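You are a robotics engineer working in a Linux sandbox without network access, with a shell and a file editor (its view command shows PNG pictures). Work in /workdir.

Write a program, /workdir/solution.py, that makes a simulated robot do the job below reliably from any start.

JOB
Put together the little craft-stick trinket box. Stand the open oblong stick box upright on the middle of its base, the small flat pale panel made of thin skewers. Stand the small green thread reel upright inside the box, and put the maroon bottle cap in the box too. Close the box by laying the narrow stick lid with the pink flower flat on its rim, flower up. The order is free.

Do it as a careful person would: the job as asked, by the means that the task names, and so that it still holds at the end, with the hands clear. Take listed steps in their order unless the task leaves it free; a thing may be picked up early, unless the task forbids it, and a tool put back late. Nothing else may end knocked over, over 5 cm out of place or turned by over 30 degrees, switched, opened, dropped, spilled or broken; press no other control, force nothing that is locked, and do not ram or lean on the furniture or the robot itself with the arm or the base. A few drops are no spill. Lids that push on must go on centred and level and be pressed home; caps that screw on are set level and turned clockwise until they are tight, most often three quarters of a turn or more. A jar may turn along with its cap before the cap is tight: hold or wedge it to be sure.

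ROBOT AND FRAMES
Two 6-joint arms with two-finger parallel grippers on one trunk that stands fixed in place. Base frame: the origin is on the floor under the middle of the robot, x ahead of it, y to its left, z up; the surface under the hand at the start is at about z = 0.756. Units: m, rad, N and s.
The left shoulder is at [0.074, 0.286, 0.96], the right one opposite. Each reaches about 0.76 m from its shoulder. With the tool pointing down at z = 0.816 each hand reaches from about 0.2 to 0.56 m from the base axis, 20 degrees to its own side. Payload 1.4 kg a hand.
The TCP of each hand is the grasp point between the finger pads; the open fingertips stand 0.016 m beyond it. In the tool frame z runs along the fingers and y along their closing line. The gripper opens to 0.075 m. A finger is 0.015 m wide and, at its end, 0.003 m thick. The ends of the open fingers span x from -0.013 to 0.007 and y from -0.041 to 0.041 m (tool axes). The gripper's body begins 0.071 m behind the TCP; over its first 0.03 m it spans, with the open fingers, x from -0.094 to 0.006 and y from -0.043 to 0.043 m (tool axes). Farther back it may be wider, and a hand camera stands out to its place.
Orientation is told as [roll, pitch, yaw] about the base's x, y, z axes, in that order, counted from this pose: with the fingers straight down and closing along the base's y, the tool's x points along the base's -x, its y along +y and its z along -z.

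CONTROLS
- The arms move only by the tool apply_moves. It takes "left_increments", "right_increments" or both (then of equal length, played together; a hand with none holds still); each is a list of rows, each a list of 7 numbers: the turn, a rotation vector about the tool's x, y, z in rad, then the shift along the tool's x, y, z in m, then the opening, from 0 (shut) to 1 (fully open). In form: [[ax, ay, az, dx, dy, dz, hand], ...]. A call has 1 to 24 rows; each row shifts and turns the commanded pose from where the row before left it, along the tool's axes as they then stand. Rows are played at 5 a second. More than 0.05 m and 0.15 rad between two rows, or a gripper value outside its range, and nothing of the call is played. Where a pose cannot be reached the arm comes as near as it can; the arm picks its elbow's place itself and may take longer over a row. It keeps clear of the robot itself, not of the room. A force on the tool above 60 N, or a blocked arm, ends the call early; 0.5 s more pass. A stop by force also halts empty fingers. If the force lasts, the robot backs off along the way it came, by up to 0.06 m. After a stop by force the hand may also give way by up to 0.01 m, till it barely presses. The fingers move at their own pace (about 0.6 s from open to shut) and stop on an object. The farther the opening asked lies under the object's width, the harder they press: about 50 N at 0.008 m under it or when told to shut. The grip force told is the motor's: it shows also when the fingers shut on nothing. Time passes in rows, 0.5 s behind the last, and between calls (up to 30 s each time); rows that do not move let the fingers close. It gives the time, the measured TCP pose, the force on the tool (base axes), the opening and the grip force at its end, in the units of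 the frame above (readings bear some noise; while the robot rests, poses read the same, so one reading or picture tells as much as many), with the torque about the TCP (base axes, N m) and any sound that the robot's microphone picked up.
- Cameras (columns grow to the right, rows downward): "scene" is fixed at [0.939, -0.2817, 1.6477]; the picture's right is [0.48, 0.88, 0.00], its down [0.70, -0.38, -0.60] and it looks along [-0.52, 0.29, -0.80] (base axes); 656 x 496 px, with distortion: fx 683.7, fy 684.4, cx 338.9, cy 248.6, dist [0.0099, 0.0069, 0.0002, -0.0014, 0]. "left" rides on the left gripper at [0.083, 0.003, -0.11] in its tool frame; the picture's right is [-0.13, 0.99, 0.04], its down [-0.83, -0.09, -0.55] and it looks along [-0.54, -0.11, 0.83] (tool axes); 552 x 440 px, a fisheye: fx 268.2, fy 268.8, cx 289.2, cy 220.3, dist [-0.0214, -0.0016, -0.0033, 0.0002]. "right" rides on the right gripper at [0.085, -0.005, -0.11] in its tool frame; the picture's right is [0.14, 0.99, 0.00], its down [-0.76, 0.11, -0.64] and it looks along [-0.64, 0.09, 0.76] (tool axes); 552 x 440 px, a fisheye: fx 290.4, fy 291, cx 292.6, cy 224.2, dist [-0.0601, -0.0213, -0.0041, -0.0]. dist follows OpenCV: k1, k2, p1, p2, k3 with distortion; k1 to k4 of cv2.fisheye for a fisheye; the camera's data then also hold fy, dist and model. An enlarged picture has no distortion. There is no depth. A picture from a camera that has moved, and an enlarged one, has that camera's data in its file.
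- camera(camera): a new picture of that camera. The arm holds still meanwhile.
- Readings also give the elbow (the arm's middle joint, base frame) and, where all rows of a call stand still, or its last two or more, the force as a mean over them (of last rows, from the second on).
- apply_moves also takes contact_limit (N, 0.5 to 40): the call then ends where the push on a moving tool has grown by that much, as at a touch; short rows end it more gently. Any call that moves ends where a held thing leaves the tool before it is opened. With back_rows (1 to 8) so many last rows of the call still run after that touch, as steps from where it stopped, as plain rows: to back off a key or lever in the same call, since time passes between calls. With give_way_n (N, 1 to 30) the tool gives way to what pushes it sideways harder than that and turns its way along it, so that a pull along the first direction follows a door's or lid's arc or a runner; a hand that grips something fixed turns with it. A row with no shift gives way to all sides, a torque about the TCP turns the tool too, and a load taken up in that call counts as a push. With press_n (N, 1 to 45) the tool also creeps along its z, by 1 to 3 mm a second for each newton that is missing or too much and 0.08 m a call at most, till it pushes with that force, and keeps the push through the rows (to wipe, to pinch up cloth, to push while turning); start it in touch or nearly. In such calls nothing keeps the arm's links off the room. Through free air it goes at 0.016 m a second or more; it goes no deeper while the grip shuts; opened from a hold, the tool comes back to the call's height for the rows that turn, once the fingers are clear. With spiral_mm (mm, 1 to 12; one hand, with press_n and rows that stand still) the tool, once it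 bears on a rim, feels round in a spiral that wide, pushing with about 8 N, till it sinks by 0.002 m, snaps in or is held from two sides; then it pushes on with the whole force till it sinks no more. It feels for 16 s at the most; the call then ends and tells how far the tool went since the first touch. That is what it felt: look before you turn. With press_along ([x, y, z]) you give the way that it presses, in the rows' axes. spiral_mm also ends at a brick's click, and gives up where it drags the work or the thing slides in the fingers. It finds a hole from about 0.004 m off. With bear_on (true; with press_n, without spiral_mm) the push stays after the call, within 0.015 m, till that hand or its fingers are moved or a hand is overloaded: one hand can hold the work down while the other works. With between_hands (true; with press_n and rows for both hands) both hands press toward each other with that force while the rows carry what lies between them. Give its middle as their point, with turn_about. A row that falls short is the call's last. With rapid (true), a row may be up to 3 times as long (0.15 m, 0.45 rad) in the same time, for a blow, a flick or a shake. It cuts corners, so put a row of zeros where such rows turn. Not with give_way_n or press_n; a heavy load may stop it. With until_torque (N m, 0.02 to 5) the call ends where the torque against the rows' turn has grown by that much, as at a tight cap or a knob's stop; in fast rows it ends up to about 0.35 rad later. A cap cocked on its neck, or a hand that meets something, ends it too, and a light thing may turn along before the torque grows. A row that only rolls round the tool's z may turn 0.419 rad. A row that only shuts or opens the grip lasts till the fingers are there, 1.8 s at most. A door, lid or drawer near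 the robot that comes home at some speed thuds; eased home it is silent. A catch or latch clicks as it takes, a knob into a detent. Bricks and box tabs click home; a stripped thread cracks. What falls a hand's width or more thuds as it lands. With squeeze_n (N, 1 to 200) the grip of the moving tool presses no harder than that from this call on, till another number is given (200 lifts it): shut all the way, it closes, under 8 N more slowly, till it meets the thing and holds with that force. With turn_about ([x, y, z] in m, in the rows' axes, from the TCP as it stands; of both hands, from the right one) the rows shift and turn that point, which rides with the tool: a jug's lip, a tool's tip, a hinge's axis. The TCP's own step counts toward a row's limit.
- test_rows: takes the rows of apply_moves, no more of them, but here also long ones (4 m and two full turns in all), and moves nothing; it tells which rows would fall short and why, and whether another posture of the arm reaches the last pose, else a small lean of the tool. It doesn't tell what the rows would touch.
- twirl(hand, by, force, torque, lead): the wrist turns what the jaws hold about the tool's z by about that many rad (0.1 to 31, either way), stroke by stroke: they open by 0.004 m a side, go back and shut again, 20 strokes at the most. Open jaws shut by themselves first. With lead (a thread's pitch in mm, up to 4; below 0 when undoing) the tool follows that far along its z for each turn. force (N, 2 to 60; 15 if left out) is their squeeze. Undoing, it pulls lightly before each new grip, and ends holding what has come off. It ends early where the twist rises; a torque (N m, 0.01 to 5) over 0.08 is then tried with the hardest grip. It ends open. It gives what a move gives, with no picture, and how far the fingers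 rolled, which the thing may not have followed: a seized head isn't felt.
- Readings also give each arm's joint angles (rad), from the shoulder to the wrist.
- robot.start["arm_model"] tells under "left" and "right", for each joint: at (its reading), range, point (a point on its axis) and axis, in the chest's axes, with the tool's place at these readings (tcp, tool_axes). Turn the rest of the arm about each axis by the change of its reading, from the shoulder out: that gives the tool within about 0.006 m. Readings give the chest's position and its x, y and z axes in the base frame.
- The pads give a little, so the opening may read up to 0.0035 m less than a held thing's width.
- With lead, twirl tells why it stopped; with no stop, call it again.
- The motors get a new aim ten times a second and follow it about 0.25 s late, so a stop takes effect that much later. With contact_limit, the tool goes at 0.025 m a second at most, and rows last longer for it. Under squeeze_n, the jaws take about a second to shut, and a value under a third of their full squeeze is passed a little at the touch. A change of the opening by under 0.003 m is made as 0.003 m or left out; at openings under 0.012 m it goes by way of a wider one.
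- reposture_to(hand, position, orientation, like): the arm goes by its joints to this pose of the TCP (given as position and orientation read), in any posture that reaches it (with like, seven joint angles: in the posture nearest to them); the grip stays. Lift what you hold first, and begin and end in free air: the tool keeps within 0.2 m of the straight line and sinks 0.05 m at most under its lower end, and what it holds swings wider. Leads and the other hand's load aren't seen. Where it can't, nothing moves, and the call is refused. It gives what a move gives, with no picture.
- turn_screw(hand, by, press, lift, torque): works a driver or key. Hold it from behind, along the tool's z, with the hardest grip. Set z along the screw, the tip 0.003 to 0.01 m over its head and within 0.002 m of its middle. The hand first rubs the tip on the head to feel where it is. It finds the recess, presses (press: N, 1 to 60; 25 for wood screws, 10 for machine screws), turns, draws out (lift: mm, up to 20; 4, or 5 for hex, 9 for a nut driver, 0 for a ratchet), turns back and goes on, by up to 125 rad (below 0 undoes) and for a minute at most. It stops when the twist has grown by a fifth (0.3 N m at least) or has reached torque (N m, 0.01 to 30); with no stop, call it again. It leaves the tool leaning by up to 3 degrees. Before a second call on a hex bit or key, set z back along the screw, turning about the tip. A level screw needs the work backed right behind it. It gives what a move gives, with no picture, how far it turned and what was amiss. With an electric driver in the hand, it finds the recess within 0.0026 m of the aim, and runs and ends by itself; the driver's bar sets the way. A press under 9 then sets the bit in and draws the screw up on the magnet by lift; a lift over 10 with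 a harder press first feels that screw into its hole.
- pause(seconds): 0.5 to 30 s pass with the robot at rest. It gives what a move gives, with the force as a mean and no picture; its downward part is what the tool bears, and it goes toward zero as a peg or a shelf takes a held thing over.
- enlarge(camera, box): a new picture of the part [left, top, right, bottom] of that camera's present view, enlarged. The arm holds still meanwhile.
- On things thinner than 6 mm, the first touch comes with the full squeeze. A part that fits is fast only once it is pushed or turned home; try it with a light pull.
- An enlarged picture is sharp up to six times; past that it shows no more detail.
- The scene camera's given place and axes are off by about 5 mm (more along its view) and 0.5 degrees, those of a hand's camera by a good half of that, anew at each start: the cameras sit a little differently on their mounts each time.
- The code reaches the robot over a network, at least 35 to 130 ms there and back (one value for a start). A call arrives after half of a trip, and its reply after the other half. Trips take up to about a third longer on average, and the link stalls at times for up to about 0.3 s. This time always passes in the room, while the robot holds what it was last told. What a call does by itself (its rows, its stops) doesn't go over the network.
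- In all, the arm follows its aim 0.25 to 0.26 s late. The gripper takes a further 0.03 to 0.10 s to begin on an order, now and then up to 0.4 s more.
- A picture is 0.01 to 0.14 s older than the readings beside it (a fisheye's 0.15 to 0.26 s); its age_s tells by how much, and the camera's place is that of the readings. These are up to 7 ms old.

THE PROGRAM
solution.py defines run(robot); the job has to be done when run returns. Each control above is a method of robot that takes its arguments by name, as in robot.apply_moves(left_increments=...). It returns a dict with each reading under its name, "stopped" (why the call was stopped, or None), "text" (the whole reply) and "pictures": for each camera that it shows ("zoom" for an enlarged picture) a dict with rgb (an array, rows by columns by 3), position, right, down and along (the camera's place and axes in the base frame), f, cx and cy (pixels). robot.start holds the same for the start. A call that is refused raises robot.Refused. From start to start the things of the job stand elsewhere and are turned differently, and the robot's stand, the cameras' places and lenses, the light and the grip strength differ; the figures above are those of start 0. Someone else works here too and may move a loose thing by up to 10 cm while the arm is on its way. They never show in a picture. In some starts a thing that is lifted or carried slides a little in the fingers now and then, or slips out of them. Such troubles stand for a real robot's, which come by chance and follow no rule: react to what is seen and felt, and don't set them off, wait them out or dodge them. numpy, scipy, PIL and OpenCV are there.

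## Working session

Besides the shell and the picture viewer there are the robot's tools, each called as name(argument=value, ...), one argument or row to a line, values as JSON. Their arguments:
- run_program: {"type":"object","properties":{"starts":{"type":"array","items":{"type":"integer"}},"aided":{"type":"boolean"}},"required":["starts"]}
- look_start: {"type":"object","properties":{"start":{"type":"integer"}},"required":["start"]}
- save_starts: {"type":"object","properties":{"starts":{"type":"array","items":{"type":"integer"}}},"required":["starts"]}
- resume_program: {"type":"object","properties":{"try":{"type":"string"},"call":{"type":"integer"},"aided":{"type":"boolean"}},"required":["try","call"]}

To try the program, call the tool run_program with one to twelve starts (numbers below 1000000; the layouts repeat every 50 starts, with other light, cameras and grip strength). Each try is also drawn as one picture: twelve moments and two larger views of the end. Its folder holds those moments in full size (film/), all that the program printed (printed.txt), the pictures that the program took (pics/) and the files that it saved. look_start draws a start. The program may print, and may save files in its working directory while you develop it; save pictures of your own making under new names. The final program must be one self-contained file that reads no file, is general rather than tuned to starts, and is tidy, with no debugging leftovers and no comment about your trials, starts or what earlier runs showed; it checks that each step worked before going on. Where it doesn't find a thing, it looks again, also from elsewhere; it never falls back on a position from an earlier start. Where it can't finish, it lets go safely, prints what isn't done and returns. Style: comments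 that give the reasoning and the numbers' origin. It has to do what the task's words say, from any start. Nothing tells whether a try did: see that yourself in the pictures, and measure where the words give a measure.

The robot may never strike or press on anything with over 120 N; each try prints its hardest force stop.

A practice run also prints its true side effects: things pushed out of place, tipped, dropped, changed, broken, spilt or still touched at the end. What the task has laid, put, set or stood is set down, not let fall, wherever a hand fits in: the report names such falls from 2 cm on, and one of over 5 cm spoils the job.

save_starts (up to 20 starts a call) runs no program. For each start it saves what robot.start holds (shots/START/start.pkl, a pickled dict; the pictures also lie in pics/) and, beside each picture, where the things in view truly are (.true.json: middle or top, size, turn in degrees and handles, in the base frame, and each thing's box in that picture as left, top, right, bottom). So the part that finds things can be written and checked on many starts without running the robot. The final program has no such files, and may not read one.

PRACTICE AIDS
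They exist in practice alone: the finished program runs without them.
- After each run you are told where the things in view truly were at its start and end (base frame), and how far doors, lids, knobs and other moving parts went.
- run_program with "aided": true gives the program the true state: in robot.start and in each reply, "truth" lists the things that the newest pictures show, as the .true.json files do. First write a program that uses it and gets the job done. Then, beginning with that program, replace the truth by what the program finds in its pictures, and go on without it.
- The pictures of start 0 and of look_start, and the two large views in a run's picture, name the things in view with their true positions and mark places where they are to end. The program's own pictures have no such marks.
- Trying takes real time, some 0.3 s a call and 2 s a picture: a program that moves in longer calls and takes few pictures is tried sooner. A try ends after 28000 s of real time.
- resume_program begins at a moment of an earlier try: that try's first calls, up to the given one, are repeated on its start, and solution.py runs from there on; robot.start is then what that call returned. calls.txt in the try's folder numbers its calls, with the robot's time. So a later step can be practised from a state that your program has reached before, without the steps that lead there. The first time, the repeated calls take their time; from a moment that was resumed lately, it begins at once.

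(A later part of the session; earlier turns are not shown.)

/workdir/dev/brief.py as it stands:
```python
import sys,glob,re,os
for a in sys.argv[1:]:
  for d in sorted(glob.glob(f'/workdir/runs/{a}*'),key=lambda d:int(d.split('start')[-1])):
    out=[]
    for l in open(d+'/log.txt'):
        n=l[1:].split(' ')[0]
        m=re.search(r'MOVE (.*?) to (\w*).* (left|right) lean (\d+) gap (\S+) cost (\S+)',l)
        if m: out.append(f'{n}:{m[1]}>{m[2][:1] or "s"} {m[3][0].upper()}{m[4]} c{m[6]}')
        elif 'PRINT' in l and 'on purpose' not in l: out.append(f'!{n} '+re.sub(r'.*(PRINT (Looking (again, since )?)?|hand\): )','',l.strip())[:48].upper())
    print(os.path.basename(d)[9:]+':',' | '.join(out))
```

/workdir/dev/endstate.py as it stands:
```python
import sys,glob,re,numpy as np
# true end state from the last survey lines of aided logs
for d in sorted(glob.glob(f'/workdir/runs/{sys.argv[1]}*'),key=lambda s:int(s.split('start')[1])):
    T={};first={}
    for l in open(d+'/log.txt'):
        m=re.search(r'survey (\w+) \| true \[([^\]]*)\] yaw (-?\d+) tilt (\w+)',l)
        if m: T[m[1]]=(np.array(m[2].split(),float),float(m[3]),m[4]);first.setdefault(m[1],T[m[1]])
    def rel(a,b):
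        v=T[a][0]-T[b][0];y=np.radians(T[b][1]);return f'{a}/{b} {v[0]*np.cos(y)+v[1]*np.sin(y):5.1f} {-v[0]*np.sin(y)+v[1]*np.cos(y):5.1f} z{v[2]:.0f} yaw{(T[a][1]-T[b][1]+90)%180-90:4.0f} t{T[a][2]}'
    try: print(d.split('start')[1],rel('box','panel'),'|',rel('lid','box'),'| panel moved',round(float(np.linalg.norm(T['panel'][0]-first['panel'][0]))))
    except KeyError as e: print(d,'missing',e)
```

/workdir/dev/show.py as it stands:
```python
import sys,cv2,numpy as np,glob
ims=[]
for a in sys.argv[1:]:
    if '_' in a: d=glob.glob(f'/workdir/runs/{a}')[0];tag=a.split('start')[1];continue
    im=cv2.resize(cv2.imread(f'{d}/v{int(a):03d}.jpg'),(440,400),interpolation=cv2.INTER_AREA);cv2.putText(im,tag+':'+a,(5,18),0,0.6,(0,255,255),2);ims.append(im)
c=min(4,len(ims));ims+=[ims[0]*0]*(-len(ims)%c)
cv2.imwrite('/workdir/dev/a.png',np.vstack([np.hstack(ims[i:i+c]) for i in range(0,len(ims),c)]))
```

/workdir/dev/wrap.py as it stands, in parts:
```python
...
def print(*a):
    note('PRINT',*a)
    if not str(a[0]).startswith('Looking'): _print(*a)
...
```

run_program(
  starts=[161,162,163,164,165,166,167,168,169,170,171,172],
  aided=true,
)

```text
start 161: the program ran to its end; ended at 422 s after 563 calls; force stops 0; side effects: none; picture: runs/038_start161/film.png
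truly, at the start (base frame, m): stick box middle [0.574, -0.125, 0.78], turned -34.0 degrees; middle of the skewer panel, across the skewers top [0.524, 0.106, 0.765], turned 38.0 degrees; green thread reel middle [0.566, 0.31, 0.767], turned 74.0 degrees; stick box top [0.573, -0.127, 0.767], turned -30.0 degrees; maroon bottle cap middle [0.479, 0.264, 0.763], turned -140.0 degrees; flower lid middle [0.436, -0.099, 0.77], turned 150.0 degrees; peg lever middle [0.424, 0.165, 0.768], turned to -0.0 degrees (shut 0.0, open 16.0); clamping peg middle [0.423, 0.172, 0.761], turned -83.0 degrees; skewer panel middle [0.524, 0.106, 0.761], turned 38.0 degrees
truly, at the end (base frame, m): stick box middle [0.525, 0.103, 0.787], turned 122.0 degrees; middle of the skewer panel, across the skewers top [0.523, 0.106, 0.765], turned 38.0 degrees; green thread reel middle [0.514, 0.123, 0.784], turned 23.0 degrees; stick box top [0.527, 0.104, 0.774], turned 126.0 degrees; maroon bottle cap middle [0.539, 0.093, 0.78], turned -95.0 degrees; flower lid middle [0.528, 0.107, 0.823], turned 132.0 degrees; cotton rag middle [0.431, 0.745, 0.758], its own corners [[0.26, 0.845, 0.759], [0.324, 0.593, 0.76], [0.583, 0.651, 0.758], [0.52, 0.903, 0.76]], 100% lying open
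truly, parts that move: peg lever turns from 0 (shut) to 16 (open) degrees: -0 at the start, -0 to -0 on the way, -0 at the end
The trinket box is put together.

start 162: the program ran to its end; ended at 292 s after 366 calls; force stops 0; side effects: none; picture: runs/038_start162/film.png
truly, at the start (base frame, m): stick box middle [0.519, -0.017, 0.792], turned 49.0 degrees; middle of the skewer panel, across the skewers top [0.528, 0.133, 0.777], turned -94.0 degrees; green thread reel middle [0.479, 0.33, 0.78], turned -138.0 degrees; stick box top [0.522, -0.018, 0.779], turned 53.0 degrees; maroon bottle cap middle [0.336, 0.381, 0.776], turned -70.0 degrees; flower lid middle [0.403, 0.019, 0.783], turned -83.0 degrees; peg lever middle [0.41, 0.212, 0.781], turned to -0.0 degrees (shut 0.0, open 16.0); clamping peg middle [0.409, 0.218, 0.773], turned -85.0 degrees; skewer panel middle [0.528, 0.133, 0.773], turned -94.0 degrees
truly, at the end (base frame, m): stick box middle [0.525, 0.126, 0.799], turned 169.0 degrees; middle of the skewer panel, across the skewers top [0.526, 0.132, 0.777], turned -94.0 degrees; green thread reel middle [0.504, 0.131, 0.796], turned -144.0 degrees; stick box top [0.525, 0.129, 0.786], turned 173.0 degrees; maroon bottle cap middle [0.542, 0.125, 0.792], turned 155.0 degrees; flower lid middle [0.522, 0.127, 0.835], turned 179.0 degrees; cotton rag middle [0.433, 0.76, 0.771], its own corners [[0.265, 0.865, 0.771], [0.322, 0.611, 0.772], [0.583, 0.663, 0.77], [0.526, 0.916, 0.772]], 100% lying open
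truly, parts that move: peg lever turns from 0 (shut) to 16 (open) degrees: -0 at the start, -0 to -0 on the way, -0 at the end
The trinket box is put together.

start 163: the program ran to its end; ended at 277 s after 353 calls; force stops 0; side effects: none; picture: runs/038_start163/film.png
truly, at the start (base frame, m): stick box middle [0.494, -0.257, 0.777], turned -66.0 degrees; middle of the skewer panel, across the skewers top [0.515, -0.118, 0.762], turned -105.0 degrees; green thread reel middle [0.529, 0.025, 0.765], turned 61.0 degrees; stick box top [0.492, -0.258, 0.764], turned -61.0 degrees; maroon bottle cap middle [0.522, 0.09, 0.761], turned -72.0 degrees; flower lid middle [0.347, -0.308, 0.768], turned -139.0 degrees; peg lever middle [0.475, -0.005, 0.765], turned to -0.0 degrees (shut 0.0, open 16.0); clamping peg middle [0.476, 0.001, 0.758], turned -95.0 degrees; skewer panel middle [0.515, -0.118, 0.758], turned -105.0 degrees; wood chip middle [0.639, -0.335, 0.833], turned -120.0 degrees
truly, at the end (base frame, m): stick box middle [0.511, -0.119, 0.784], turned 158.0 degrees; middle of the skewer panel, across the skewers top [0.515, -0.118, 0.762], turned -105.0 degrees; green thread reel middle [0.492, -0.109, 0.781], turned 10.0 degrees; stick box top [0.511, -0.116, 0.771], turned 162.0 degrees; maroon bottle cap middle [0.53, -0.122, 0.777], turned -73.0 degrees; flower lid middle [0.512, -0.112, 0.82], turned 167.0 degrees; cotton rag middle [0.503, 0.649, 0.755], its own corners [[0.356, 0.782, 0.756], [0.366, 0.522, 0.757], [0.632, 0.526, 0.755], [0.623, 0.785, 0.757]], 100% lying open
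truly, parts that move: peg lever turns from 0 (shut) to 16 (open) degrees: -0 at the start, -0 to -0 on the way, -0 at the end
The trinket box is put together.

start 164: the program ran to its end; ended at 276 s after 382 calls; force stops 0; side effects: none; picture: runs/038_start164/film.png
truly, at the start (base frame, m): stick box middle [0.471, -0.307, 0.777], turned 139.0 degrees; middle of the skewer panel, across the skewers top [0.506, -0.139, 0.762], turned -179.0 degrees; green thread reel middle [0.483, 0.121, 0.764], turned 84.0 degrees; stick box top [0.472, -0.305, 0.764], turned 143.0 degrees; maroon bottle cap middle [0.423, 0.147, 0.76], turned 127.0 degrees; flower lid middle [0.386, -0.157, 0.768], turned -97.0 degrees; peg lever middle [0.409, -0.025, 0.765], turned to -0.0 degrees (shut 0.0, open 16.0); clamping peg middle [0.409, -0.018, 0.758], turned -94.0 degrees; skewer panel middle [0.506, -0.139, 0.758], turned -179.0 degrees
truly, at the end (base frame, m): stick box middle [0.511, -0.133, 0.784], turned -96.0 degrees; middle of the skewer panel, across the skewers top [0.508, -0.138, 0.762], turned -179.0 degrees; green thread reel middle [0.508, -0.155, 0.781], turned 129.0 degrees; stick box top [0.508, -0.133, 0.771], turned -92.0 degrees; maroon bottle cap middle [0.508, -0.112, 0.777], turned -154.0 degrees; flower lid middle [0.509, -0.134, 0.82], turned -87.0 degrees; cotton rag middle [0.565, 0.62, 0.755], its own corners [[0.415, 0.75, 0.756], [0.431, 0.49, 0.757], [0.696, 0.5, 0.755], [0.681, 0.759, 0.757]], 100% lying open
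truly, parts that move: peg lever turns from 0 (shut) to 16 (open) degrees: -0 at the start, -0 to -0 on the way, -0 at the end
The trinket box is put together.

start 165: the program ran to its end; ended at 365 s after 483 calls; force stops 0; side effects: none; picture: runs/038_start165/film.png
truly, at the start (base frame, m): stick box middle [0.549, -0.16, 0.776], turned -108.0 degrees; middle of the skewer panel, across the skewers top [0.562, 0.001, 0.76], turned -111.0 degrees; green thread reel middle [0.499, 0.163, 0.763], turned -6.0 degrees; stick box top [0.547, -0.159, 0.762], turned -104.0 degrees; maroon bottle cap middle [0.373, 0.124, 0.759], turned 142.0 degrees; flower lid middle [0.377, -0.192, 0.766], turned 72.0 degrees; peg lever middle [0.423, 0.103, 0.764], turned to -0.0 degrees (shut 0.0, open 16.0); clamping peg middle [0.423, 0.11, 0.757], turned -89.0 degrees; skewer panel middle [0.562, 0.001, 0.757], turned -111.0 degrees
truly, at the end (base frame, m): stick box middle [0.561, 0.001, 0.783], turned 152.0 degrees; middle of the skewer panel, across the skewers top [0.562, 0.001, 0.76], turned -111.0 degrees; green thread reel middle [0.547, 0.01, 0.779], turned -35.0 degrees; stick box top [0.562, 0.003, 0.769], turned 156.0 degrees; maroon bottle cap middle [0.579, -0.004, 0.775], turned 4.0 degrees; flower lid middle [0.563, 0.005, 0.819], turned 163.0 degrees; cotton rag middle [0.49, 0.72, 0.754], its own corners [[0.331, 0.838, 0.755], [0.367, 0.58, 0.755], [0.631, 0.611, 0.754], [0.595, 0.868, 0.755]], 100% lying open
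truly, parts that move: peg lever turns from 0 (shut) to 16 (open) degrees: -0 at the start, -0 to -0 on the way, -0 at the end
The trinket box is put together.

start 166: the program ran to its end; ended at 369 s after 463 calls; force stops 0; side effects: none; picture: runs/038_start166/film.png
truly, at the start (base frame, m): stick box middle [0.531, -0.303, 0.78], turned -14.0 degrees; middle of the skewer panel, across the skewers top [0.555, -0.103, 0.765], turned -100.0 degrees; green thread reel middle [0.514, 0.051, 0.767], turned 107.0 degrees; stick box top [0.531, -0.305, 0.767], turned -10.0 degrees; maroon bottle cap middle [0.541, 0.179, 0.763], turned -28.0 degrees; flower lid middle [0.377, -0.298, 0.771], turned 179.0 degrees; peg lever middle [0.453, 0.022, 0.768], turned to -0.0 degrees (shut 0.0, open 16.0); clamping peg middle [0.454, 0.028, 0.761], turned -95.0 degrees; skewer panel middle [0.555, -0.103, 0.761], turned -100.0 degrees
truly, at the end (base frame, m): stick box middle [0.553, -0.103, 0.787], turned 163.0 degrees; middle of the skewer panel, across the skewers top [0.555, -0.103, 0.765], turned -100.0 degrees; green thread reel middle [0.534, -0.094, 0.784], turned 65.0 degrees; maroon bottle cap middle [0.573, -0.105, 0.78], turned -120.0 degrees; flower lid middle [0.553, -0.097, 0.823], turned 174.0 degrees; cotton rag middle [0.525, 0.672, 0.758], its own corners [[0.377, 0.804, 0.759], [0.389, 0.544, 0.76], [0.654, 0.55, 0.758], [0.643, 0.809, 0.76]], 100% lying open
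truly, parts that move: peg lever turns from 0 (shut) to 16 (open) degrees: -0 at the start, -0 to -0 on the way, -0 at the end
The trinket box is put together.

start 167: the program ran to its end; ended at 266 s after 351 calls; force stops 0; side effects: none; picture: runs/038_start167/film.png
truly, at the start (base frame, m): stick box middle [0.569, -0.139, 0.792], turned 109.0 degrees; middle of the skewer panel, across the skewers top [0.418, 0.014, 0.776], turned -155.0 degrees; green thread reel middle [0.488, 0.15, 0.779], turned 127.0 degrees; stick box top [0.572, -0.138, 0.778], turned 113.0 degrees; maroon bottle cap middle [0.37, 0.236, 0.775], turned 3.0 degrees; flower lid middle [0.428, -0.151, 0.782], turned -160.0 degrees; skewer panel middle [0.418, 0.014, 0.773], turned -155.0 degrees; peg lever middle [0.448, 0.131, 0.78], turned to -0.0 degrees (shut 0.0, open 16.0); clamping peg middle [0.448, 0.137, 0.773], turned -87.0 degrees
truly, at the end (base frame, m): stick box middle [0.414, 0.011, 0.799], turned 108.0 degrees; middle of the skewer panel, across the skewers top [0.418, 0.014, 0.776], turned -155.0 degrees; green thread reel middle [0.407, 0.032, 0.795], turned 26.0 degrees; stick box top [0.416, 0.012, 0.785], turned 113.0 degrees; maroon bottle cap middle [0.422, -0.005, 0.791], turned 98.0 degrees; flower lid middle [0.419, 0.015, 0.834], turned 118.0 degrees
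truly, parts that move: peg lever turns from 0 (shut) to 16 (open) degrees: -0 at the start, -0 to -0 on the way, -0 at the end
The trinket box is put together.

start 168: the program ran to its end; ended at 470 s after 591 calls; force stops 0; side effects: none; picture: runs/038_start168/film.png
truly, at the start (base frame, m): stick box middle [0.498, -0.254, 0.779], turned 159.0 degrees; middle of the skewer panel, across the skewers top [0.579, 0.001, 0.764], turned 91.0 degrees; green thread reel middle [0.575, 0.193, 0.767], turned -16.0 degrees; stick box top [0.499, -0.251, 0.766], turned 164.0 degrees; maroon bottle cap middle [0.375, 0.202, 0.763], turned -54.0 degrees; flower lid middle [0.438, -0.126, 0.77], turned -18.0 degrees; peg lever middle [0.446, 0.107, 0.767], turned to -0.0 degrees (shut 0.0, open 16.0); clamping peg middle [0.446, 0.113, 0.76], turned -88.0 degrees; skewer panel middle [0.579, 0.001, 0.76], turned 91.0 degrees
truly, at the end (base frame, m): stick box middle [0.579, -0.001, 0.786], turned 172.0 degrees; middle of the skewer panel, across the skewers top [0.579, 0.001, 0.764], turned 91.0 degrees; green thread reel middle [0.556, 0.002, 0.783], turned 7.0 degrees; stick box top [0.579, 0.002, 0.773], turned 176.0 degrees; maroon bottle cap middle [0.598, -0.001, 0.779], turned -150.0 degrees; flower lid middle [0.581, -0.001, 0.822], turned 1.0 degrees; skewer panel middle [0.579, 0.001, 0.76], turned 91.0 degrees; peg lever middle [0.446, 0.107, 0.767], turned to -0.0 degrees (shut 0.0, open 16.0); clamping peg middle [0.446, 0.113, 0.76], turned -88.0 degrees; pen stand with a star middle [0.741, 0.11, 0.798], turned -125.0 degrees; square stick pot middle [0.801, 0.023, 0.78], turned -146.0 degrees; wood chip middle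 [0.758, -0.239, 0.835], turned -113.0 degrees; braided stick pot middle [0.827, 0.176, 0.883], turned -73.0 degrees; olive lattice basket middle [0.876, 0.141, 0.854], turned -105.0 degrees; small brown stand middle [0.883, 0.134, 0.794], turned -105.0 degrees; green turf mat middle [0.875, -0.202, 0.83], turned -88.0 degrees
truly, parts that move: peg lever turns from 0 (shut) to 16 (open) degrees: -0 at the start, -0 to -0 on the way, -0 at the end
The trinket box is put together.

start 169: the program ran to its end; ended at 392 s after 497 calls; force stops 0; side effects: none; picture: runs/038_start169/film.png
truly, at the start (base frame, m): stick box middle [0.473, -0.152, 0.78], turned -21.0 degrees; middle of the skewer panel, across the skewers top [0.523, 0.16, 0.764], turned -15.0 degrees; green thread reel middle [0.4, 0.302, 0.767], turned -80.0 degrees; stick box top [0.472, -0.155, 0.766], turned -16.0 degrees; maroon bottle cap middle [0.366, 0.365, 0.763], turned 132.0 degrees; flower lid middle [0.407, -0.037, 0.77], turned -139.0 degrees; peg lever middle [0.434, 0.201, 0.768], turned to -0.0 degrees (shut 0.0, open 16.0); clamping peg middle [0.434, 0.208, 0.76], turned -85.0 degrees; skewer panel middle [0.523, 0.16, 0.761], turned -15.0 degrees
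truly, at the end (base frame, m): stick box middle [0.518, 0.157, 0.787], turned 70.0 degrees; middle of the skewer panel, across the skewers top [0.523, 0.16, 0.764], turned -15.0 degrees; green thread reel middle [0.526, 0.178, 0.783], turned 173.0 degrees; stick box top [0.52, 0.157, 0.773], turned 74.0 degrees; maroon bottle cap middle [0.516, 0.138, 0.779], turned 68.0 degrees; flower lid middle [0.407, -0.037, 0.77], turned -139.0 degrees; cotton rag middle [0.459, 0.713, 0.758], its own corners [[0.291, 0.817, 0.759], [0.349, 0.563, 0.759], [0.609, 0.616, 0.758], [0.552, 0.869, 0.759]], 100% lying open
truly, parts that move: peg lever turns from 0 (shut) to 16 (open) degrees: -0 at the start, -0 to -0 on the way, -0 at the end
Giving up, since the reel is not to be found.
Not done: the reel is not in its place in the box.
Not done: the lid does not lie flat on the box.

start 170: the program ran to its end; ended at 389 s after 539 calls; force stops 0; side effects: none; picture: runs/038_start170/film.png
truly, at the start (base frame, m): stick box middle [0.604, -0.273, 0.776], turned -163.0 degrees; middle of the skewer panel, across the skewers top [0.626, -0.085, 0.76], turned -40.0 degrees; green thread reel middle [0.511, -0.033, 0.763], turned 1.0 degrees; stick box top [0.603, -0.27, 0.762], turned -159.0 degrees; maroon bottle cap middle [0.59, 0.078, 0.759], turned -74.0 degrees; flower lid middle [0.492, -0.249, 0.766], turned 81.0 degrees; peg lever middle [0.449, -0.018, 0.764], turned to -0.0 degrees (shut 0.0, open 16.0); clamping peg middle [0.449, -0.011, 0.757], turned -87.0 degrees; skewer panel middle [0.626, -0.085, 0.757], turned -40.0 degrees
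truly, at the end (base frame, m): stick box middle [0.627, -0.086, 0.783], turned -138.0 degrees; middle of the skewer panel, across the skewers top [0.626, -0.085, 0.76], turned -40.0 degrees; green thread reel middle [0.611, -0.1, 0.779], turned 59.0 degrees; stick box top [0.625, -0.084, 0.769], turned -133.0 degrees; maroon bottle cap middle [0.637, -0.072, 0.775], turned -124.0 degrees; flower lid middle [0.627, -0.083, 0.819], turned 53.0 degrees
truly, parts that move: peg lever turns from 0 (shut) to 16 (open) degrees: -0 at the start, -0 to -0 on the way, -0 at the end
The trinket box is put together.

start 171: the program ran to its end; ended at 368 s after 459 calls; force stops 0; side effects: none; picture: runs/038_start171/film.png
truly, at the start (base frame, m): stick box middle [0.553, -0.316, 0.792], turned 65.0 degrees; middle of the skewer panel, across the skewers top [0.502, -0.087, 0.777], turned 80.0 degrees; green thread reel middle [0.448, 0.121, 0.78], turned 24.0 degrees; stick box top [0.556, -0.317, 0.779], turned 69.0 degrees; maroon bottle cap middle [0.527, 0.288, 0.776], turned 171.0 degrees; flower lid middle [0.367, -0.226, 0.783], turned 0.0 degrees; peg lever middle [0.467, 0.018, 0.78], turned to -0.0 degrees (shut 0.0, open 16.0); clamping peg middle [0.468, 0.025, 0.773], turned -94.0 degrees; skewer panel middle [0.502, -0.087, 0.773], turned 80.0 degrees
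truly, at the end (base frame, m): stick box middle [0.509, -0.089, 0.799], turned 163.0 degrees; middle of the skewer panel, across the skewers top [0.502, -0.088, 0.777], turned 80.0 degrees; green thread reel middle [0.487, -0.081, 0.796], turned -36.0 degrees; stick box top [0.509, -0.087, 0.786], turned 168.0 degrees; maroon bottle cap middle [0.529, -0.092, 0.792], turned 58.0 degrees; flower lid middle [0.51, -0.085, 0.835], turned 173.0 degrees
truly, parts that move: peg lever turns from 0 (shut) to 16 (open) degrees: -0 at the start, -0 to -0 on the way, -0 at the end
The trinket box is put together.

start 172: the program ran to its end; ended at 364 s after 450 calls; force stops 0; side effects: none; picture: runs/038_start172/film.png
truly, at the start (base frame, m): stick box middle [0.446, -0.333, 0.786], turned 20.0 degrees; middle of the skewer panel, across the skewers top [0.458, -0.11, 0.771], turned -141.0 degrees; green thread reel middle [0.508, 0.017, 0.774], turned -152.0 degrees; stick box top [0.447, -0.336, 0.773], turned 24.0 degrees; maroon bottle cap middle [0.323, 0.007, 0.77], turned 106.0 degrees; flower lid middle [0.33, -0.223, 0.777], turned 83.0 degrees; peg lever middle [0.368, -0.023, 0.774], turned to -0.0 degrees (shut 0.0, open 16.0); clamping peg middle [0.368, -0.016, 0.767], turned -96.0 degrees; skewer panel middle [0.458, -0.11, 0.767], turned -141.0 degrees; wood chip middle [0.638, -0.321, 0.842], turned -121.0 degrees
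truly, at the end (base frame, m): stick box middle [0.453, -0.106, 0.793], turned 123.0 degrees; green thread reel middle [0.445, -0.089, 0.79], turned 155.0 degrees; stick box top [0.456, -0.104, 0.78], turned 127.0 degrees; maroon bottle cap middle [0.468, -0.12, 0.786], turned 104.0 degrees; flower lid middle [0.457, -0.102, 0.829], turned 133.0 degrees; purple tape piece middle [0.333, -0.924, 0.768], turned -101.0 degrees
truly, parts that move: peg lever turns from 0 (shut) to 16 (open) degrees: -0 at the start, -0 to -0 on the way, -0 at the end; bead box lid turns from 0 (shut) to 150 (open) degrees: -0 at the start, -0 to -0 on the way, -0 at the end
The trinket box is put together.
```

```bash
cd /workdir; python dev/brief.py 038; python dev/endstate.py 038; grep -n -E "inside|search reel|search fallen|PRINT|MOVE" runs/038_start169/log.txt | cut -c1-170 | sed -n 1,40p
```

```text
161: 9:box>s R30 c14.6 | 65:cap>b L20 c2.5 | 181:reel>b L20 c3.6 | 313:box>p L20 c2.5 | 393:lid>b L30 c4.5 | !433 THE LID HAS SHIFTED IN THE FINGERS. | 483:lid>b L20 c2.6 | !563 THE TRINKET BOX IS PUT TOGETHER.
162: 8:box>p L30 c10.9 | 74:cap>b L20 c3.6 | 183:reel>b L20 c3.6 | 292:lid>b L20 c2.5 | !366 THE TRINKET BOX IS PUT TOGETHER.
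163: 8:box>p R10 c12.2 | 76:cap>b R35 c4.9 | 180:reel>b R30 c4.0 | 286:lid>b R0 c3.3 | !353 THE TRINKET BOX IS PUT TOGETHER.
164: 8:cap>b R30 c3.4 | 113:reel>b R30 c5.0 | 210:box>p R10 c2.5 | 296:lid>b R20 c2.5 | !382 THE TRINKET BOX IS PUT TOGETHER.
165: 10:box>s R30 c12.9 | 72:cap>b L20 c3.0 | 188:reel>b L20 c3.6 | 303:box>p L30 c2.8 | 401:lid>b R30 c3.1 | !483 THE TRINKET BOX IS PUT TOGETHER.
166: 9:box>s R0 c14.2 | 68:cap>b L30 c3.8 | 174:reel>b R30 c3.9 | 295:box>p R30 c2.7 | 374:lid>b R20 c3.4 | !463 THE TRINKET BOX IS PUT TOGETHER.
167: 8:box>p R30 c10.5 | 65:cap>b L20 c3.4 | 192:reel>b L20 c3.9 | 279:lid>b R20 c2.5 | !351 THE TRINKET BOX IS PUT TOGETHER.
168: 8:box>s R20 c12.3 | 74:cap>b L20 c2.5 | !168 THAT IS TOO FAR FOR THE LEFT ARM. | 207:cap>b L20 c2.9 | 305:reel>b L20 c3.6 | 413:box>p L30 c3.9 | 497:lid>b L35 c5.8 | !591 THE TRINKET BOX IS PUT TOGETHER.
169: 8:box>p L35 c12.6 | 77:cap>b L20 c2.9 | 204:reel>b L20 c3.8 | !482 GIVING UP, SINCE THE REEL IS NOT TO BE FOUND. | !497 NOT DONE: THE REEL IS NOT IN ITS PLACE IN THE BO | !497 NOT DONE: THE LID DOES NOT LIE FLAT ON THE BOX.
170: 8:cap>s L30 c7.4 | 72:cap>b R35 c4.2 | 179:reel>b R20 c3.6 | 287:box>p R30 c3.4 | 373:lid>b R30 c5.8 | !420 THE HELD THING LEFT THE TOOL; THE COMMANDED POSE | 443:lid>b R35 c5.9 | !539 THE TRINKET BOX IS PUT TOGETHER.
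171: 8:box>s R0 c12.2 | 75:cap>b L20 c2.5 | 187:reel>b R30 c3.9 | 286:box>p R20 c2.5 | 376:lid>b R20 c2.9 | !459 THE TRINKET BOX IS PUT TOGETHER.
172: 8:box>p R0 c9.6 | 80:cap>b R20 c3.4 | !110 THE FINGERS DID NOT GET THE CAP. | 119:cap>b R10 c9.8 | 261:reel>b L30 c3.9 | 367:lid>b R10 c3.2 | !450 THE TRINKET BOX IS PUT TOGETHER.
161 box/panel  -2.0  -2.8 z7 yaw   1 t0 | lid/box  -1.1  -1.2 z46 yaw   1 t0 | panel moved 1
162 box/panel  -1.6  -4.4 z7 yaw   0 t0 | lid/box   0.4   3.1 z45 yaw   1 t0 | panel moved 2
163 box/panel  -5.0  -0.6 z7 yaw   0 t0 | lid/box  -1.3  -3.3 z45 yaw   0 t0 | panel moved 0
164 box/panel  -3.6  -0.2 z7 yaw   0 t0 | lid/box  -1.6   1.7 z46 yaw   0 t0 | panel moved 2
165 box/panel  -2.3   1.2 z7 yaw   0 t0 | lid/box  -2.8  -0.9 z45 yaw   2 t0 | panel moved 0
166 box/panel  -3.4   1.2 z7 yaw   0 t0 | lid/box  -1.2  -2.2 z46 yaw   2 t0 | panel moved 0
167 box/panel  -0.1  -3.1 z7 yaw  -1 t0 | lid/box  -0.7  -2.4 z45 yaw   1 t0 | panel moved 0
168 box/panel   1.3  -1.0 z7 yaw  -3 t0 | lid/box  -2.4   0.7 z45 yaw   0 t0 | panel moved 0
169 box/panel  -2.8   1.0 z7 yaw   1 t0 | lid/box -219.5  49.9 z-7 yaw -38 t0 | panel moved 0
170 box/panel  -1.4   0.3 z7 yaw  -1 t0 | lid/box  -2.4  -1.1 z45 yaw   2 t0 | panel moved 0
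171 box/panel  -5.5  -3.6 z7 yaw   0 t0 | lid/box  -2.7  -0.5 z45 yaw   1 t0 | panel moved 1
172 box/panel  -7.6  -0.2 z7 yaw   1 t0 | lid/box  -1.8  -1.9 z45 yaw   1 t0 | panel moved 0
12:[8 7s] MOVE box to panel left lean 35 gap 0.024 cost 12.6 [-22.2  26.6  50.1]
106:[77 80s] MOVE cap to box left lean 20 gap 0.016 cost 2.9 [-3.6 16.5 20.4]
308:[204 167s] inside cap [-18.9  -2.2  12.7] 0 true [-20.2  -1.4   9. ]
310:[204 167s] MOVE reel to box left lean 20 gap 0.048 cost 3.8 [-3.6  0.  30.4]
312:[208 176s]   search reel [(1.0, [2.0, 2.0]), (0.23, [-18.0, 6.0]), (0.19, [12.0, 4.0])] #137
439:[303 242s]   search reel [(0.21, [1.0, 10.0]), (0.21, [-16.0, -27.0]), (0.23, [16.0, -36.0])] #192
448:[308 242s]   search fallen reel [(0.23, [-2.0, 9.0]), (0.23, [27.0, -8.0]), (0.23, [16.0, -36.0])] #201
464:[316 242s] inside cap [-19.1  -3.3   9.2] 0 true [-20.2  -1.4   9. ]
469:[320 251s]   search reel [(0.24, [-3.0, 11.0]), (0.26, [11.0, 15.0]), (0.23, [16.0, -36.0])] #218
478:[325 251s]   search fallen reel [(0.27, [-4.0, 14.0]), (0.26, [12.0, 13.0]), (0.25, [26.0, 11.0])] #227
491:[333 259s]   search reel [(0.3, [9.0, 14.0]), (0.26, [-3.0, 11.0]), (0.28, [20.0, 17.0])] #238
500:[338 259s]   search fallen reel [(0.29, [-2.0, 13.0]), (0.29, [10.0, 14.0]), (0.27, [23.0, 14.0])] #247
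510:[345 269s]   search reel [(0.17, [-34.0, -56.0]), (0.18, [40.0, 112.0]), (0.17, [-32.0, 140.0])] #256
516:[350 269s]   search fallen reel [(0.18, [-28.0, -98.0]), (0.18, [42.0, 112.0]), (0.17, [-42.0, 140.0])] #262
523:[357 274s]   search reel [(0.17, [-18.0, 70.0]), (0.17, [-32.0, 106.0]), (0.17, [-32.0, 126.0])] #268
529:[362 274s]   search fallen reel [(0.17, [-32.0, 92.0]), (0.17, [-36.0, 104.0]), (0.17, [-36.0, 128.0])] #274
537:[373 294s]   search reel [(0.18, [-20.0, 108.0]), (0.18, [-28.0, 122.0]), (0.18, [-30.0, 132.0])] #281
543:[378 294s]   search fallen reel [(0.19, [-14.0, 102.0]), (0.18, [-116.0, 20.0]), (0.18, [-24.0, 122.0])] #287
549:[388 314s]   search reel [(0.19, [-98.0, -34.0]), (0.19, [-106.0, -40.0]), (0.18, [-118.0, -42.0])] #293
555:[393 314s]   search fallen reel [(0.19, [-98.0, -32.0]), (0.19, [-102.0, -44.0]), (0.19, [-110.0, -34.0])] #299
561:[399 321s]   search reel [(0.19, [30.0, -98.0]), (0.18, [104.0, 16.0]), (0.18, [40.0, -104.0])] #305
567:[404 321s]   search fallen reel [(0.21, [76.0, 20.0]), (0.2, [26.0, -88.0]), (0.19, [96.0, 18.0])] #311
574:[414 337s]   search reel [(0.19, [12.0, 108.0]), (0.18, [8.0, 118.0]), (0.18, [14.0, 126.0])] #318
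580:[418 337s]   search fallen reel [(0.2, [12.0, 102.0]), (0.19, [10.0, 114.0]), (0.21, [-140.0, 36.0])] #324
587:[425 345s]   search reel [(0.19, [90.0, -62.0]), (0.19, [88.0, 74.0]), (0.19, [100.0, -62.0])] #331
593:[430 345s]   search fallen reel [(0.2, [82.0, -58.0]), (0.19, [78.0, 68.0]), (0.21, [-108.0, 72.0])] #337
599:[438 357s]   search reel [(0.27, [88.0, 20.0]), (0.19, [86.0, 30.0]), (0.18, [-90.0, 42.0])] #343
605:[443 357s]   search fallen reel [(0.31, [88.0, 14.0]), (0.22, [100.0, 14.0]), (0.23, [-52.0, -138.0])] #349
611:[449 364s]   search reel [(0.19, [106.0, -18.0]), (0.19, [116.0, -16.0]), (0.18, [124.0, -22.0])] #355
617:[454 364s]   search fallen reel [(0.2, [94.0, -16.0]), (0.19, [104.0, -22.0]), (0.19, [114.0, -16.0])] #361
623:[462 375s]   search reel [(0.19, [-94.0, -50.0]), (0.19, [28.0, -118.0]), (0.18, [-108.0, -54.0])] #367
629:[467 375s]   search fallen reel [(0.2, [-84.0, -40.0]), (0.19, [32.0, -104.0]), (0.19, [22.0, -110.0])] #373
635:[473 381s]   search reel [(0.19, [-94.0, -48.0]), (0.19, [28.0, -118.0]), (0.18, [-110.0, -56.0])] #379
641:[478 381s]   search fallen reel [(0.2, [-90.0, -44.0]), (0.19, [24.0, -102.0]), (0.19, [28.0, -114.0])] #385
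647:[482 381s] PRINT Giving up, since the reel is not to be found.
663:[497 387s] PRINT Not done: the reel is not in its place in the box.
664:[497 387s] PRINT Not done: the lid does not lie flat on the box.
```

```bash
cd /workdir; sed -n 425,447p runs/038_start169/log.txt | cut -c1-200; python dev/show.py 038_start169 138 188 192 193 218 220 238 239
```

```text
[292 228s]   fit cap 0.0 0.23 [ 1.9 -0.3 -0.8 -0.  -0.   0. ] #184
[293 228s]   fit cap 0.0 0.0 [  4.8 -11.2  -5.    0.    0.   -0. ] #185
[294 228s]   fit fallen reel 0.0 0.35 [ 1.9 -0.7  0.5  0.  -0.  10.1] #186
[295 228s]   fit fallen reel 0.0 0.23 [-0.7 -0.3 -0.4 -0.  -0.   0.2] #187
[296 228s]   fit fallen reel 0.0 0.36 [ 1.6  0.4  0.3  0.  -0.   4.6] #188
[296 228s] survey panel | true [522.4 160.2 757. ] yaw 72 tilt 0 err [ 5.  -4.7  3. ] esttilt 0.0
[296 228s] survey box | true [520.6 157.8 764. ] yaw 73 tilt 0 err [ 4.1 -4.3  3. ] esttilt 0.0
[296 228s] survey lid | true [408.7 -37.5 757. ] yaw -145 tilt 0 err [ 5.2 -0.3  3. ] esttilt 0.0
[297 236s] TEXT clock: 235.6 []
[300 242s] calibrate left [-3.5 -1.3  2.1] 0.9791666666666666 #189
[301 242s]   search box [(0.51, [0.0, 0.0]), (0.17, [25.0, 32.0]), (0.17, [-47.0, 18.0])] #190
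[302 242s]   fit box 0.0 0.89 [-0.7  3.1  1.5  0.4  0.1  0.6] #191
[302 242s] look box [51.2  5.5] | true [520.6 157.8 764. ] yaw 73 tilt 0 err [-2.2 -1.   1.9] esttilt 0.0
[302 242s]   bias left [-6.3  3.3 -1.1] shift [-0.5  2.4  2.3] False
[303 242s]   search reel [(0.21, [1.0, 10.0]), (0.21, [-16.0, -27.0]), (0.23, [16.0, -36.0])] #192
[304 242s]   fit reel 0.0 0.06 [ 0.5 -2.   0.   0.   0.  -0. ] #193
[305 242s]   fit reel 0.0 0.0 [-0.3 -0.2 -0.   0.  -0.   0. ] #194
[306 242s]   fit reel 0.0 0.39 [-0.3  1.2 -0.   0.   0.  -0. ] #195
[307 242s]   fit reel 0.0 0.06 [-2.6 -2.5 -0.1  0.   0.  -0. ] #196
[307 242s]   fit reel 0.15 0.06 [ 2.   0.7  0.4 -0.4  0.2 -0. ] #197
[307 242s]   fit reel 0.15 0.11 [ 3.2 -1.2  0.8 -0.   0.2  0. ] #198
[307 242s]   fit reel 0.15 0.22 [-5.1 -4.3 -0.7  1.3 -1.7 -0. ] #199
[307 242s]   fit reel 0.15 0.06 [-2.3 -2.8 -0.4  0.2  0.3 -0. ] #200
```

View /workdir/dev/a.png

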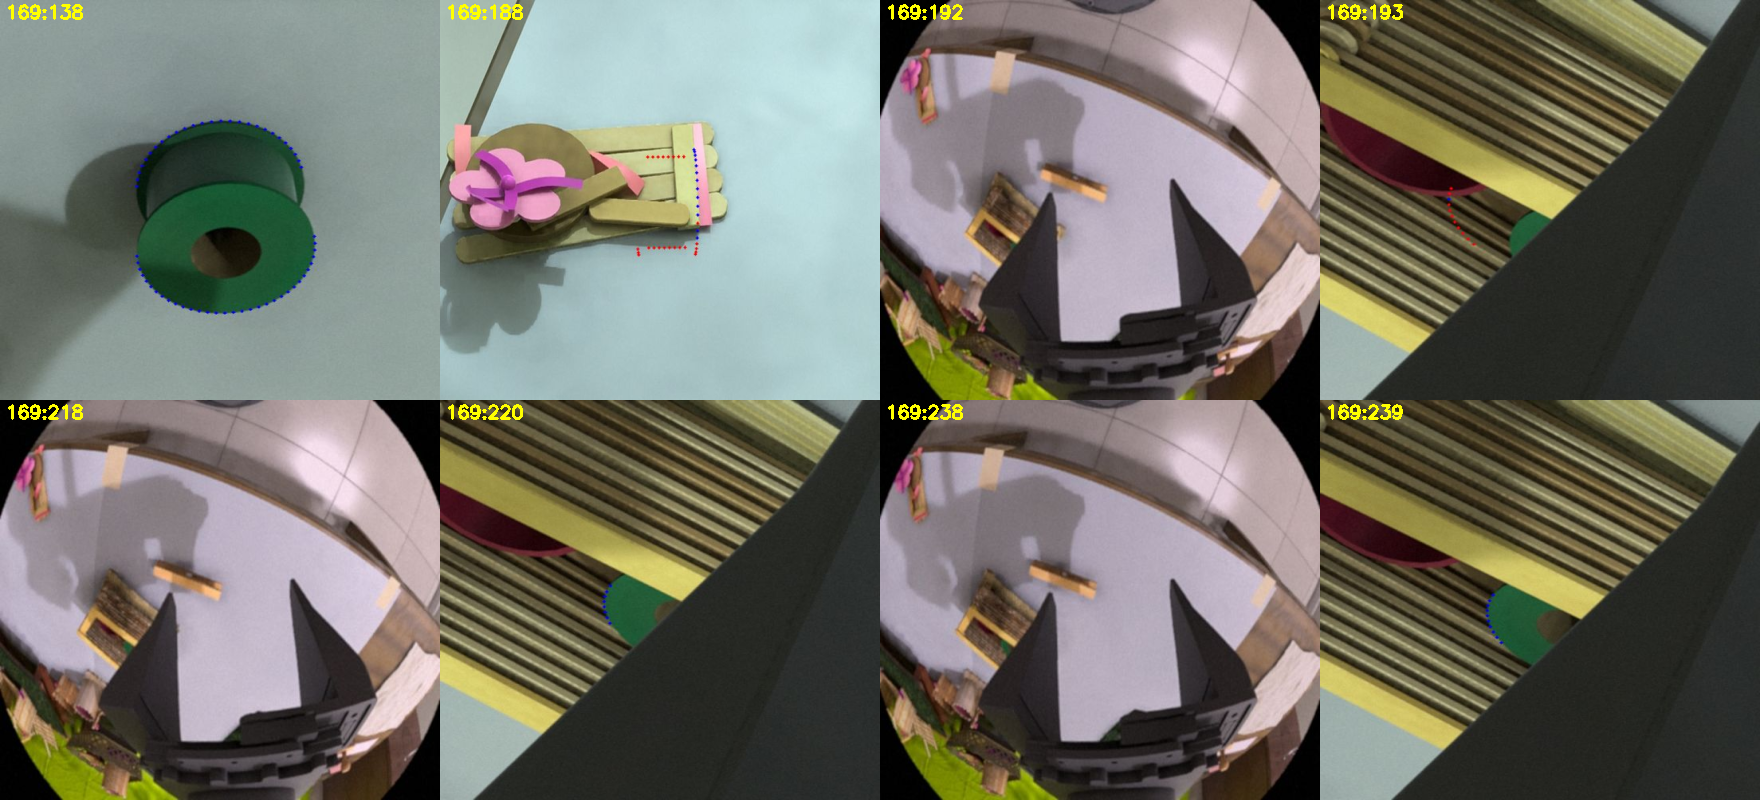

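```bash
cd /workdir; ls runs/038_start169 | grep -v '^v' ; sed -n 280,302p runs/038_start169/calls.txt | cut -c1-260; grep -n TEXT runs/038_start169/log.txt | cut -c1-200; grep -c "TEXT clock" runs/03[378]_*/log.txt | grep -v ':0'
```

```text
calls.txt
film
film.png
fits.pkl
log.txt
pics
printed.txt
solution.py
280 225.4 s apply_moves
281 227.3 s apply_moves
282 228.2 s apply_moves
283 228.3 s camera
284 228.5 s enlarge
285 228.7 s enlarge
286 228.8 s enlarge
287 229.0 s enlarge
288 229.6 s enlarge
289 229.8 s enlarge
290 230.0 s enlarge
291 230.6 s enlarge
292 230.8 s enlarge
293 231.0 s enlarge
294 233.3 s enlarge
295 233.6 s enlarge
296 233.8 s enlarge
297 235.6 s apply_moves
298 241.0 s apply_moves
299 242.5 s apply_moves
300 242.6 s enlarge
301 242.8 s camera
302 243.2 s enlarge
415:[281 227s] TEXT clock: 227.3 []
416:[282 228s] TEXT clock: 228.2 []
433:[297 236s] TEXT clock: 235.6 []
509:[344 269s] TEXT clock: 269.2 []
522:[355 273s] TEXT clock: 273.0 []
535:[367 278s] TEXT clock: 277.5 []
runs/033_start120/log.txt:2
runs/037_start151/log.txt:1
runs/038_start169/log.txt:6
runs/038_start170/log.txt:1
```

View /workdir/runs/038_start169/film.png

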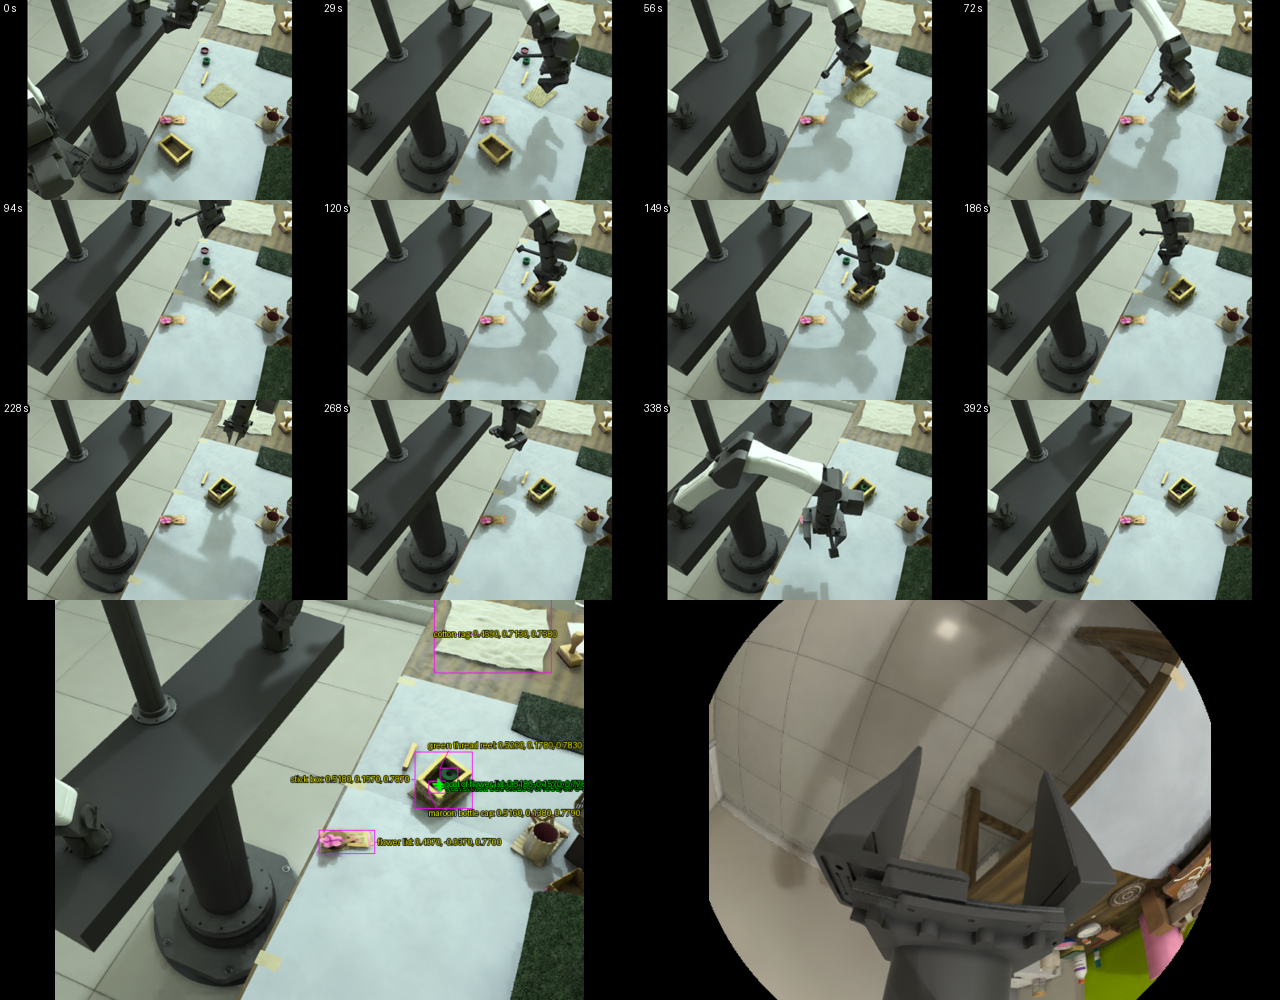

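```bash
cd /workdir; cat > solution.py <<'EOF'
def run(robot):
    print('\n'.join(l for l in robot.start['text'].split('\n') if not l.startswith(('right','chest','truth')))[:1500]); print([k for k in robot.start])
EOF
sed -n 398,416p runs/038_start169/log.txt | grep -v "fit " | cut -c1-220
```

```text
[264 212s] look box [47.6  1.8] | true [520.6 157.8 764. ] yaw 73 tilt 0 err [-0.4  1.1 -0. ] esttilt 0.0
[265 212s] hold reel 30.7 -0.12 | true [527. 178. 782.] yaw 173 tilt 4 err [-1.5 -0.3  0.5] esttilt 4.2
[265 212s]   miss [ 0.3 -0.1 -6.6 -0.1 -1.8  0.7] press 1.9 stalls 0 lead [ 2.4 17.6 -4.2 -3.1  5.9 -5.8] margins [26.3 18.5]
[267 214s] look box [48.8  1.8] | true [520.6 157.8 764. ] yaw 73 tilt 0 err [-0.1  0.9 -0.1] esttilt 0.0
[268 214s] hold reel 30.7 -0.12 | true [528. 178. 781.] yaw 173 tilt 4 err [-0.9 -0.5  0.6] esttilt 4.1
[268 214s]   miss [-1.  -0.1 -5.7 -0.  -1.6  0.6] press 2.3 stalls 1 lead [  2.   18.4   2.4  -9.4   5.6 -10.6] margins [25.7 18.6]
[270 215s] look box [43.9  2. ] | true [520.6 157.8 764. ] yaw 73 tilt 0 err [-0.2  1.2  0. ] esttilt 0.0
[271 215s] hold reel 30.7 -0.12 | true [526. 178. 775.] yaw 173 tilt 4 err [-0.8 -0.3  0.7] esttilt 4.6
[271 215s]   miss [ 0.9 -0.4  0.3  0.1 -2.1  1.4] press 0.1 stalls 0 lead [ 0.7 13.8 -2.8 -5.7  1.8 -1.2] margins [26.1 18.8]
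[271 215s]   at seat [ 0.6 -0.1  0.3  0.1 -2.1  1.4] | true [526. 178. 775.] yaw 173 tilt 4 err [-0.8 -0.3  0.7] esttilt 4.6
[272 217s]   opened 34.7 of 34.7
[281 227s] TEXT clock: 227.3 []
[282 228s] TEXT clock: 228.2 []
```

resume_program(
  try="038_start169",
  call=281,
)

```text
start 169: the program ran to its end; ended at 227 s after 0 calls; force stops 0; side effects: none; picture: runs/039_start169/film.png
truly, at the start (base frame, m): stick box middle [0.473, -0.152, 0.78], turned -21.0 degrees; middle of the skewer panel, across the skewers top [0.523, 0.16, 0.764], turned -15.0 degrees; green thread reel middle [0.4, 0.302, 0.767], turned -80.0 degrees; stick box top [0.472, -0.155, 0.766], turned -16.0 degrees; maroon bottle cap middle [0.366, 0.365, 0.763], turned 132.0 degrees; flower lid middle [0.407, -0.037, 0.77], turned -139.0 degrees; peg lever middle [0.434, 0.201, 0.768], turned to -0.0 degrees (shut 0.0, open 16.0); clamping peg middle [0.434, 0.208, 0.76], turned -85.0 degrees; skewer panel middle [0.523, 0.16, 0.761], turned -15.0 degrees
truly, at the end (base frame, m): stick box middle [0.518, 0.157, 0.787], turned 70.0 degrees; middle of the skewer panel, across the skewers top [0.523, 0.16, 0.764], turned -15.0 degrees; green thread reel middle [0.526, 0.178, 0.783], turned 173.0 degrees; stick box top [0.52, 0.157, 0.773], turned 74.0 degrees; maroon bottle cap middle [0.516, 0.138, 0.779], turned 68.0 degrees; flower lid middle [0.407, -0.037, 0.77], turned -139.0 degrees; peg lever middle [0.434, 0.201, 0.768], turned to -0.0 degrees (shut 0.0, open 16.0); clamping peg middle [0.434, 0.208, 0.76], turned -85.0 degrees; skewer panel middle [0.523, 0.16, 0.761], turned -15.0 degrees; pen stand with a star middle [0.728, 0.135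, 0.799], turned -105.0 degrees; braided stick pot middle [0.82, 0.195, 0.884], turned -79.0 degrees; turf offcut middle [0.74, 0.459, 0.761], turned -85.0 degrees; olive lattice basket middle [0.865, 0.155, 0.854], turned -111.0 degrees; small brown stand middle [0.871, 0.147, 0.794], turned -111.0 degrees; square stick pot middle [0.804, 0.032, 0.78], turned -123.0 degrees
truly, parts that move: peg lever turns from 0 (shut) to 16 (open) degrees: -0 at the start, -0 to -0 on the way, -0 at the end
clock: 227.3
left_position: [0.4951, 0.2536, 0.9592]
left_orientation: [-0.04, -0.353, -1.553]
left_contact_force: [9.8, -0.2, 2.0]
left_wrist_torque: [-0.02, 0.08, -0.03]
left_finger_gap: 0.021
left_finger_force: 0.1
left_joint angles: [0.068, 0.728, 0.0, 0.895, 1.531, 1.215, -1.496]
left_elbow: [0.255, 0.287, 1.1569]
left hand out of reach, approached as far as the arm can: row 5 (row 5: joint 4 at its end (1 is at the shoulder); short by 0.012 m and 0.035 rad)
left joints allow a turn about the tool's z of: [0.524, 0.0]
['stopped', 'text', 'clock', 'left_position', 'left_orientation', 'left_contact_force', 'left_wrist_torque', 'left_finger_gap', 'left_finger_force', 'left_joint angles', 'left_elbow', 'left hand out of reach, approached as far as the arm can', 'right_position', 'right_orientation', 'right_contact_force', 'right_wrist_torque', 'right_finger_gap', 'right_finger_force', 'right_joint angles', 'right_elbow', "left joints allow a turn about the tool's z of", 'chest position', 'chest axes', 'pictures', 'arm_model']
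```

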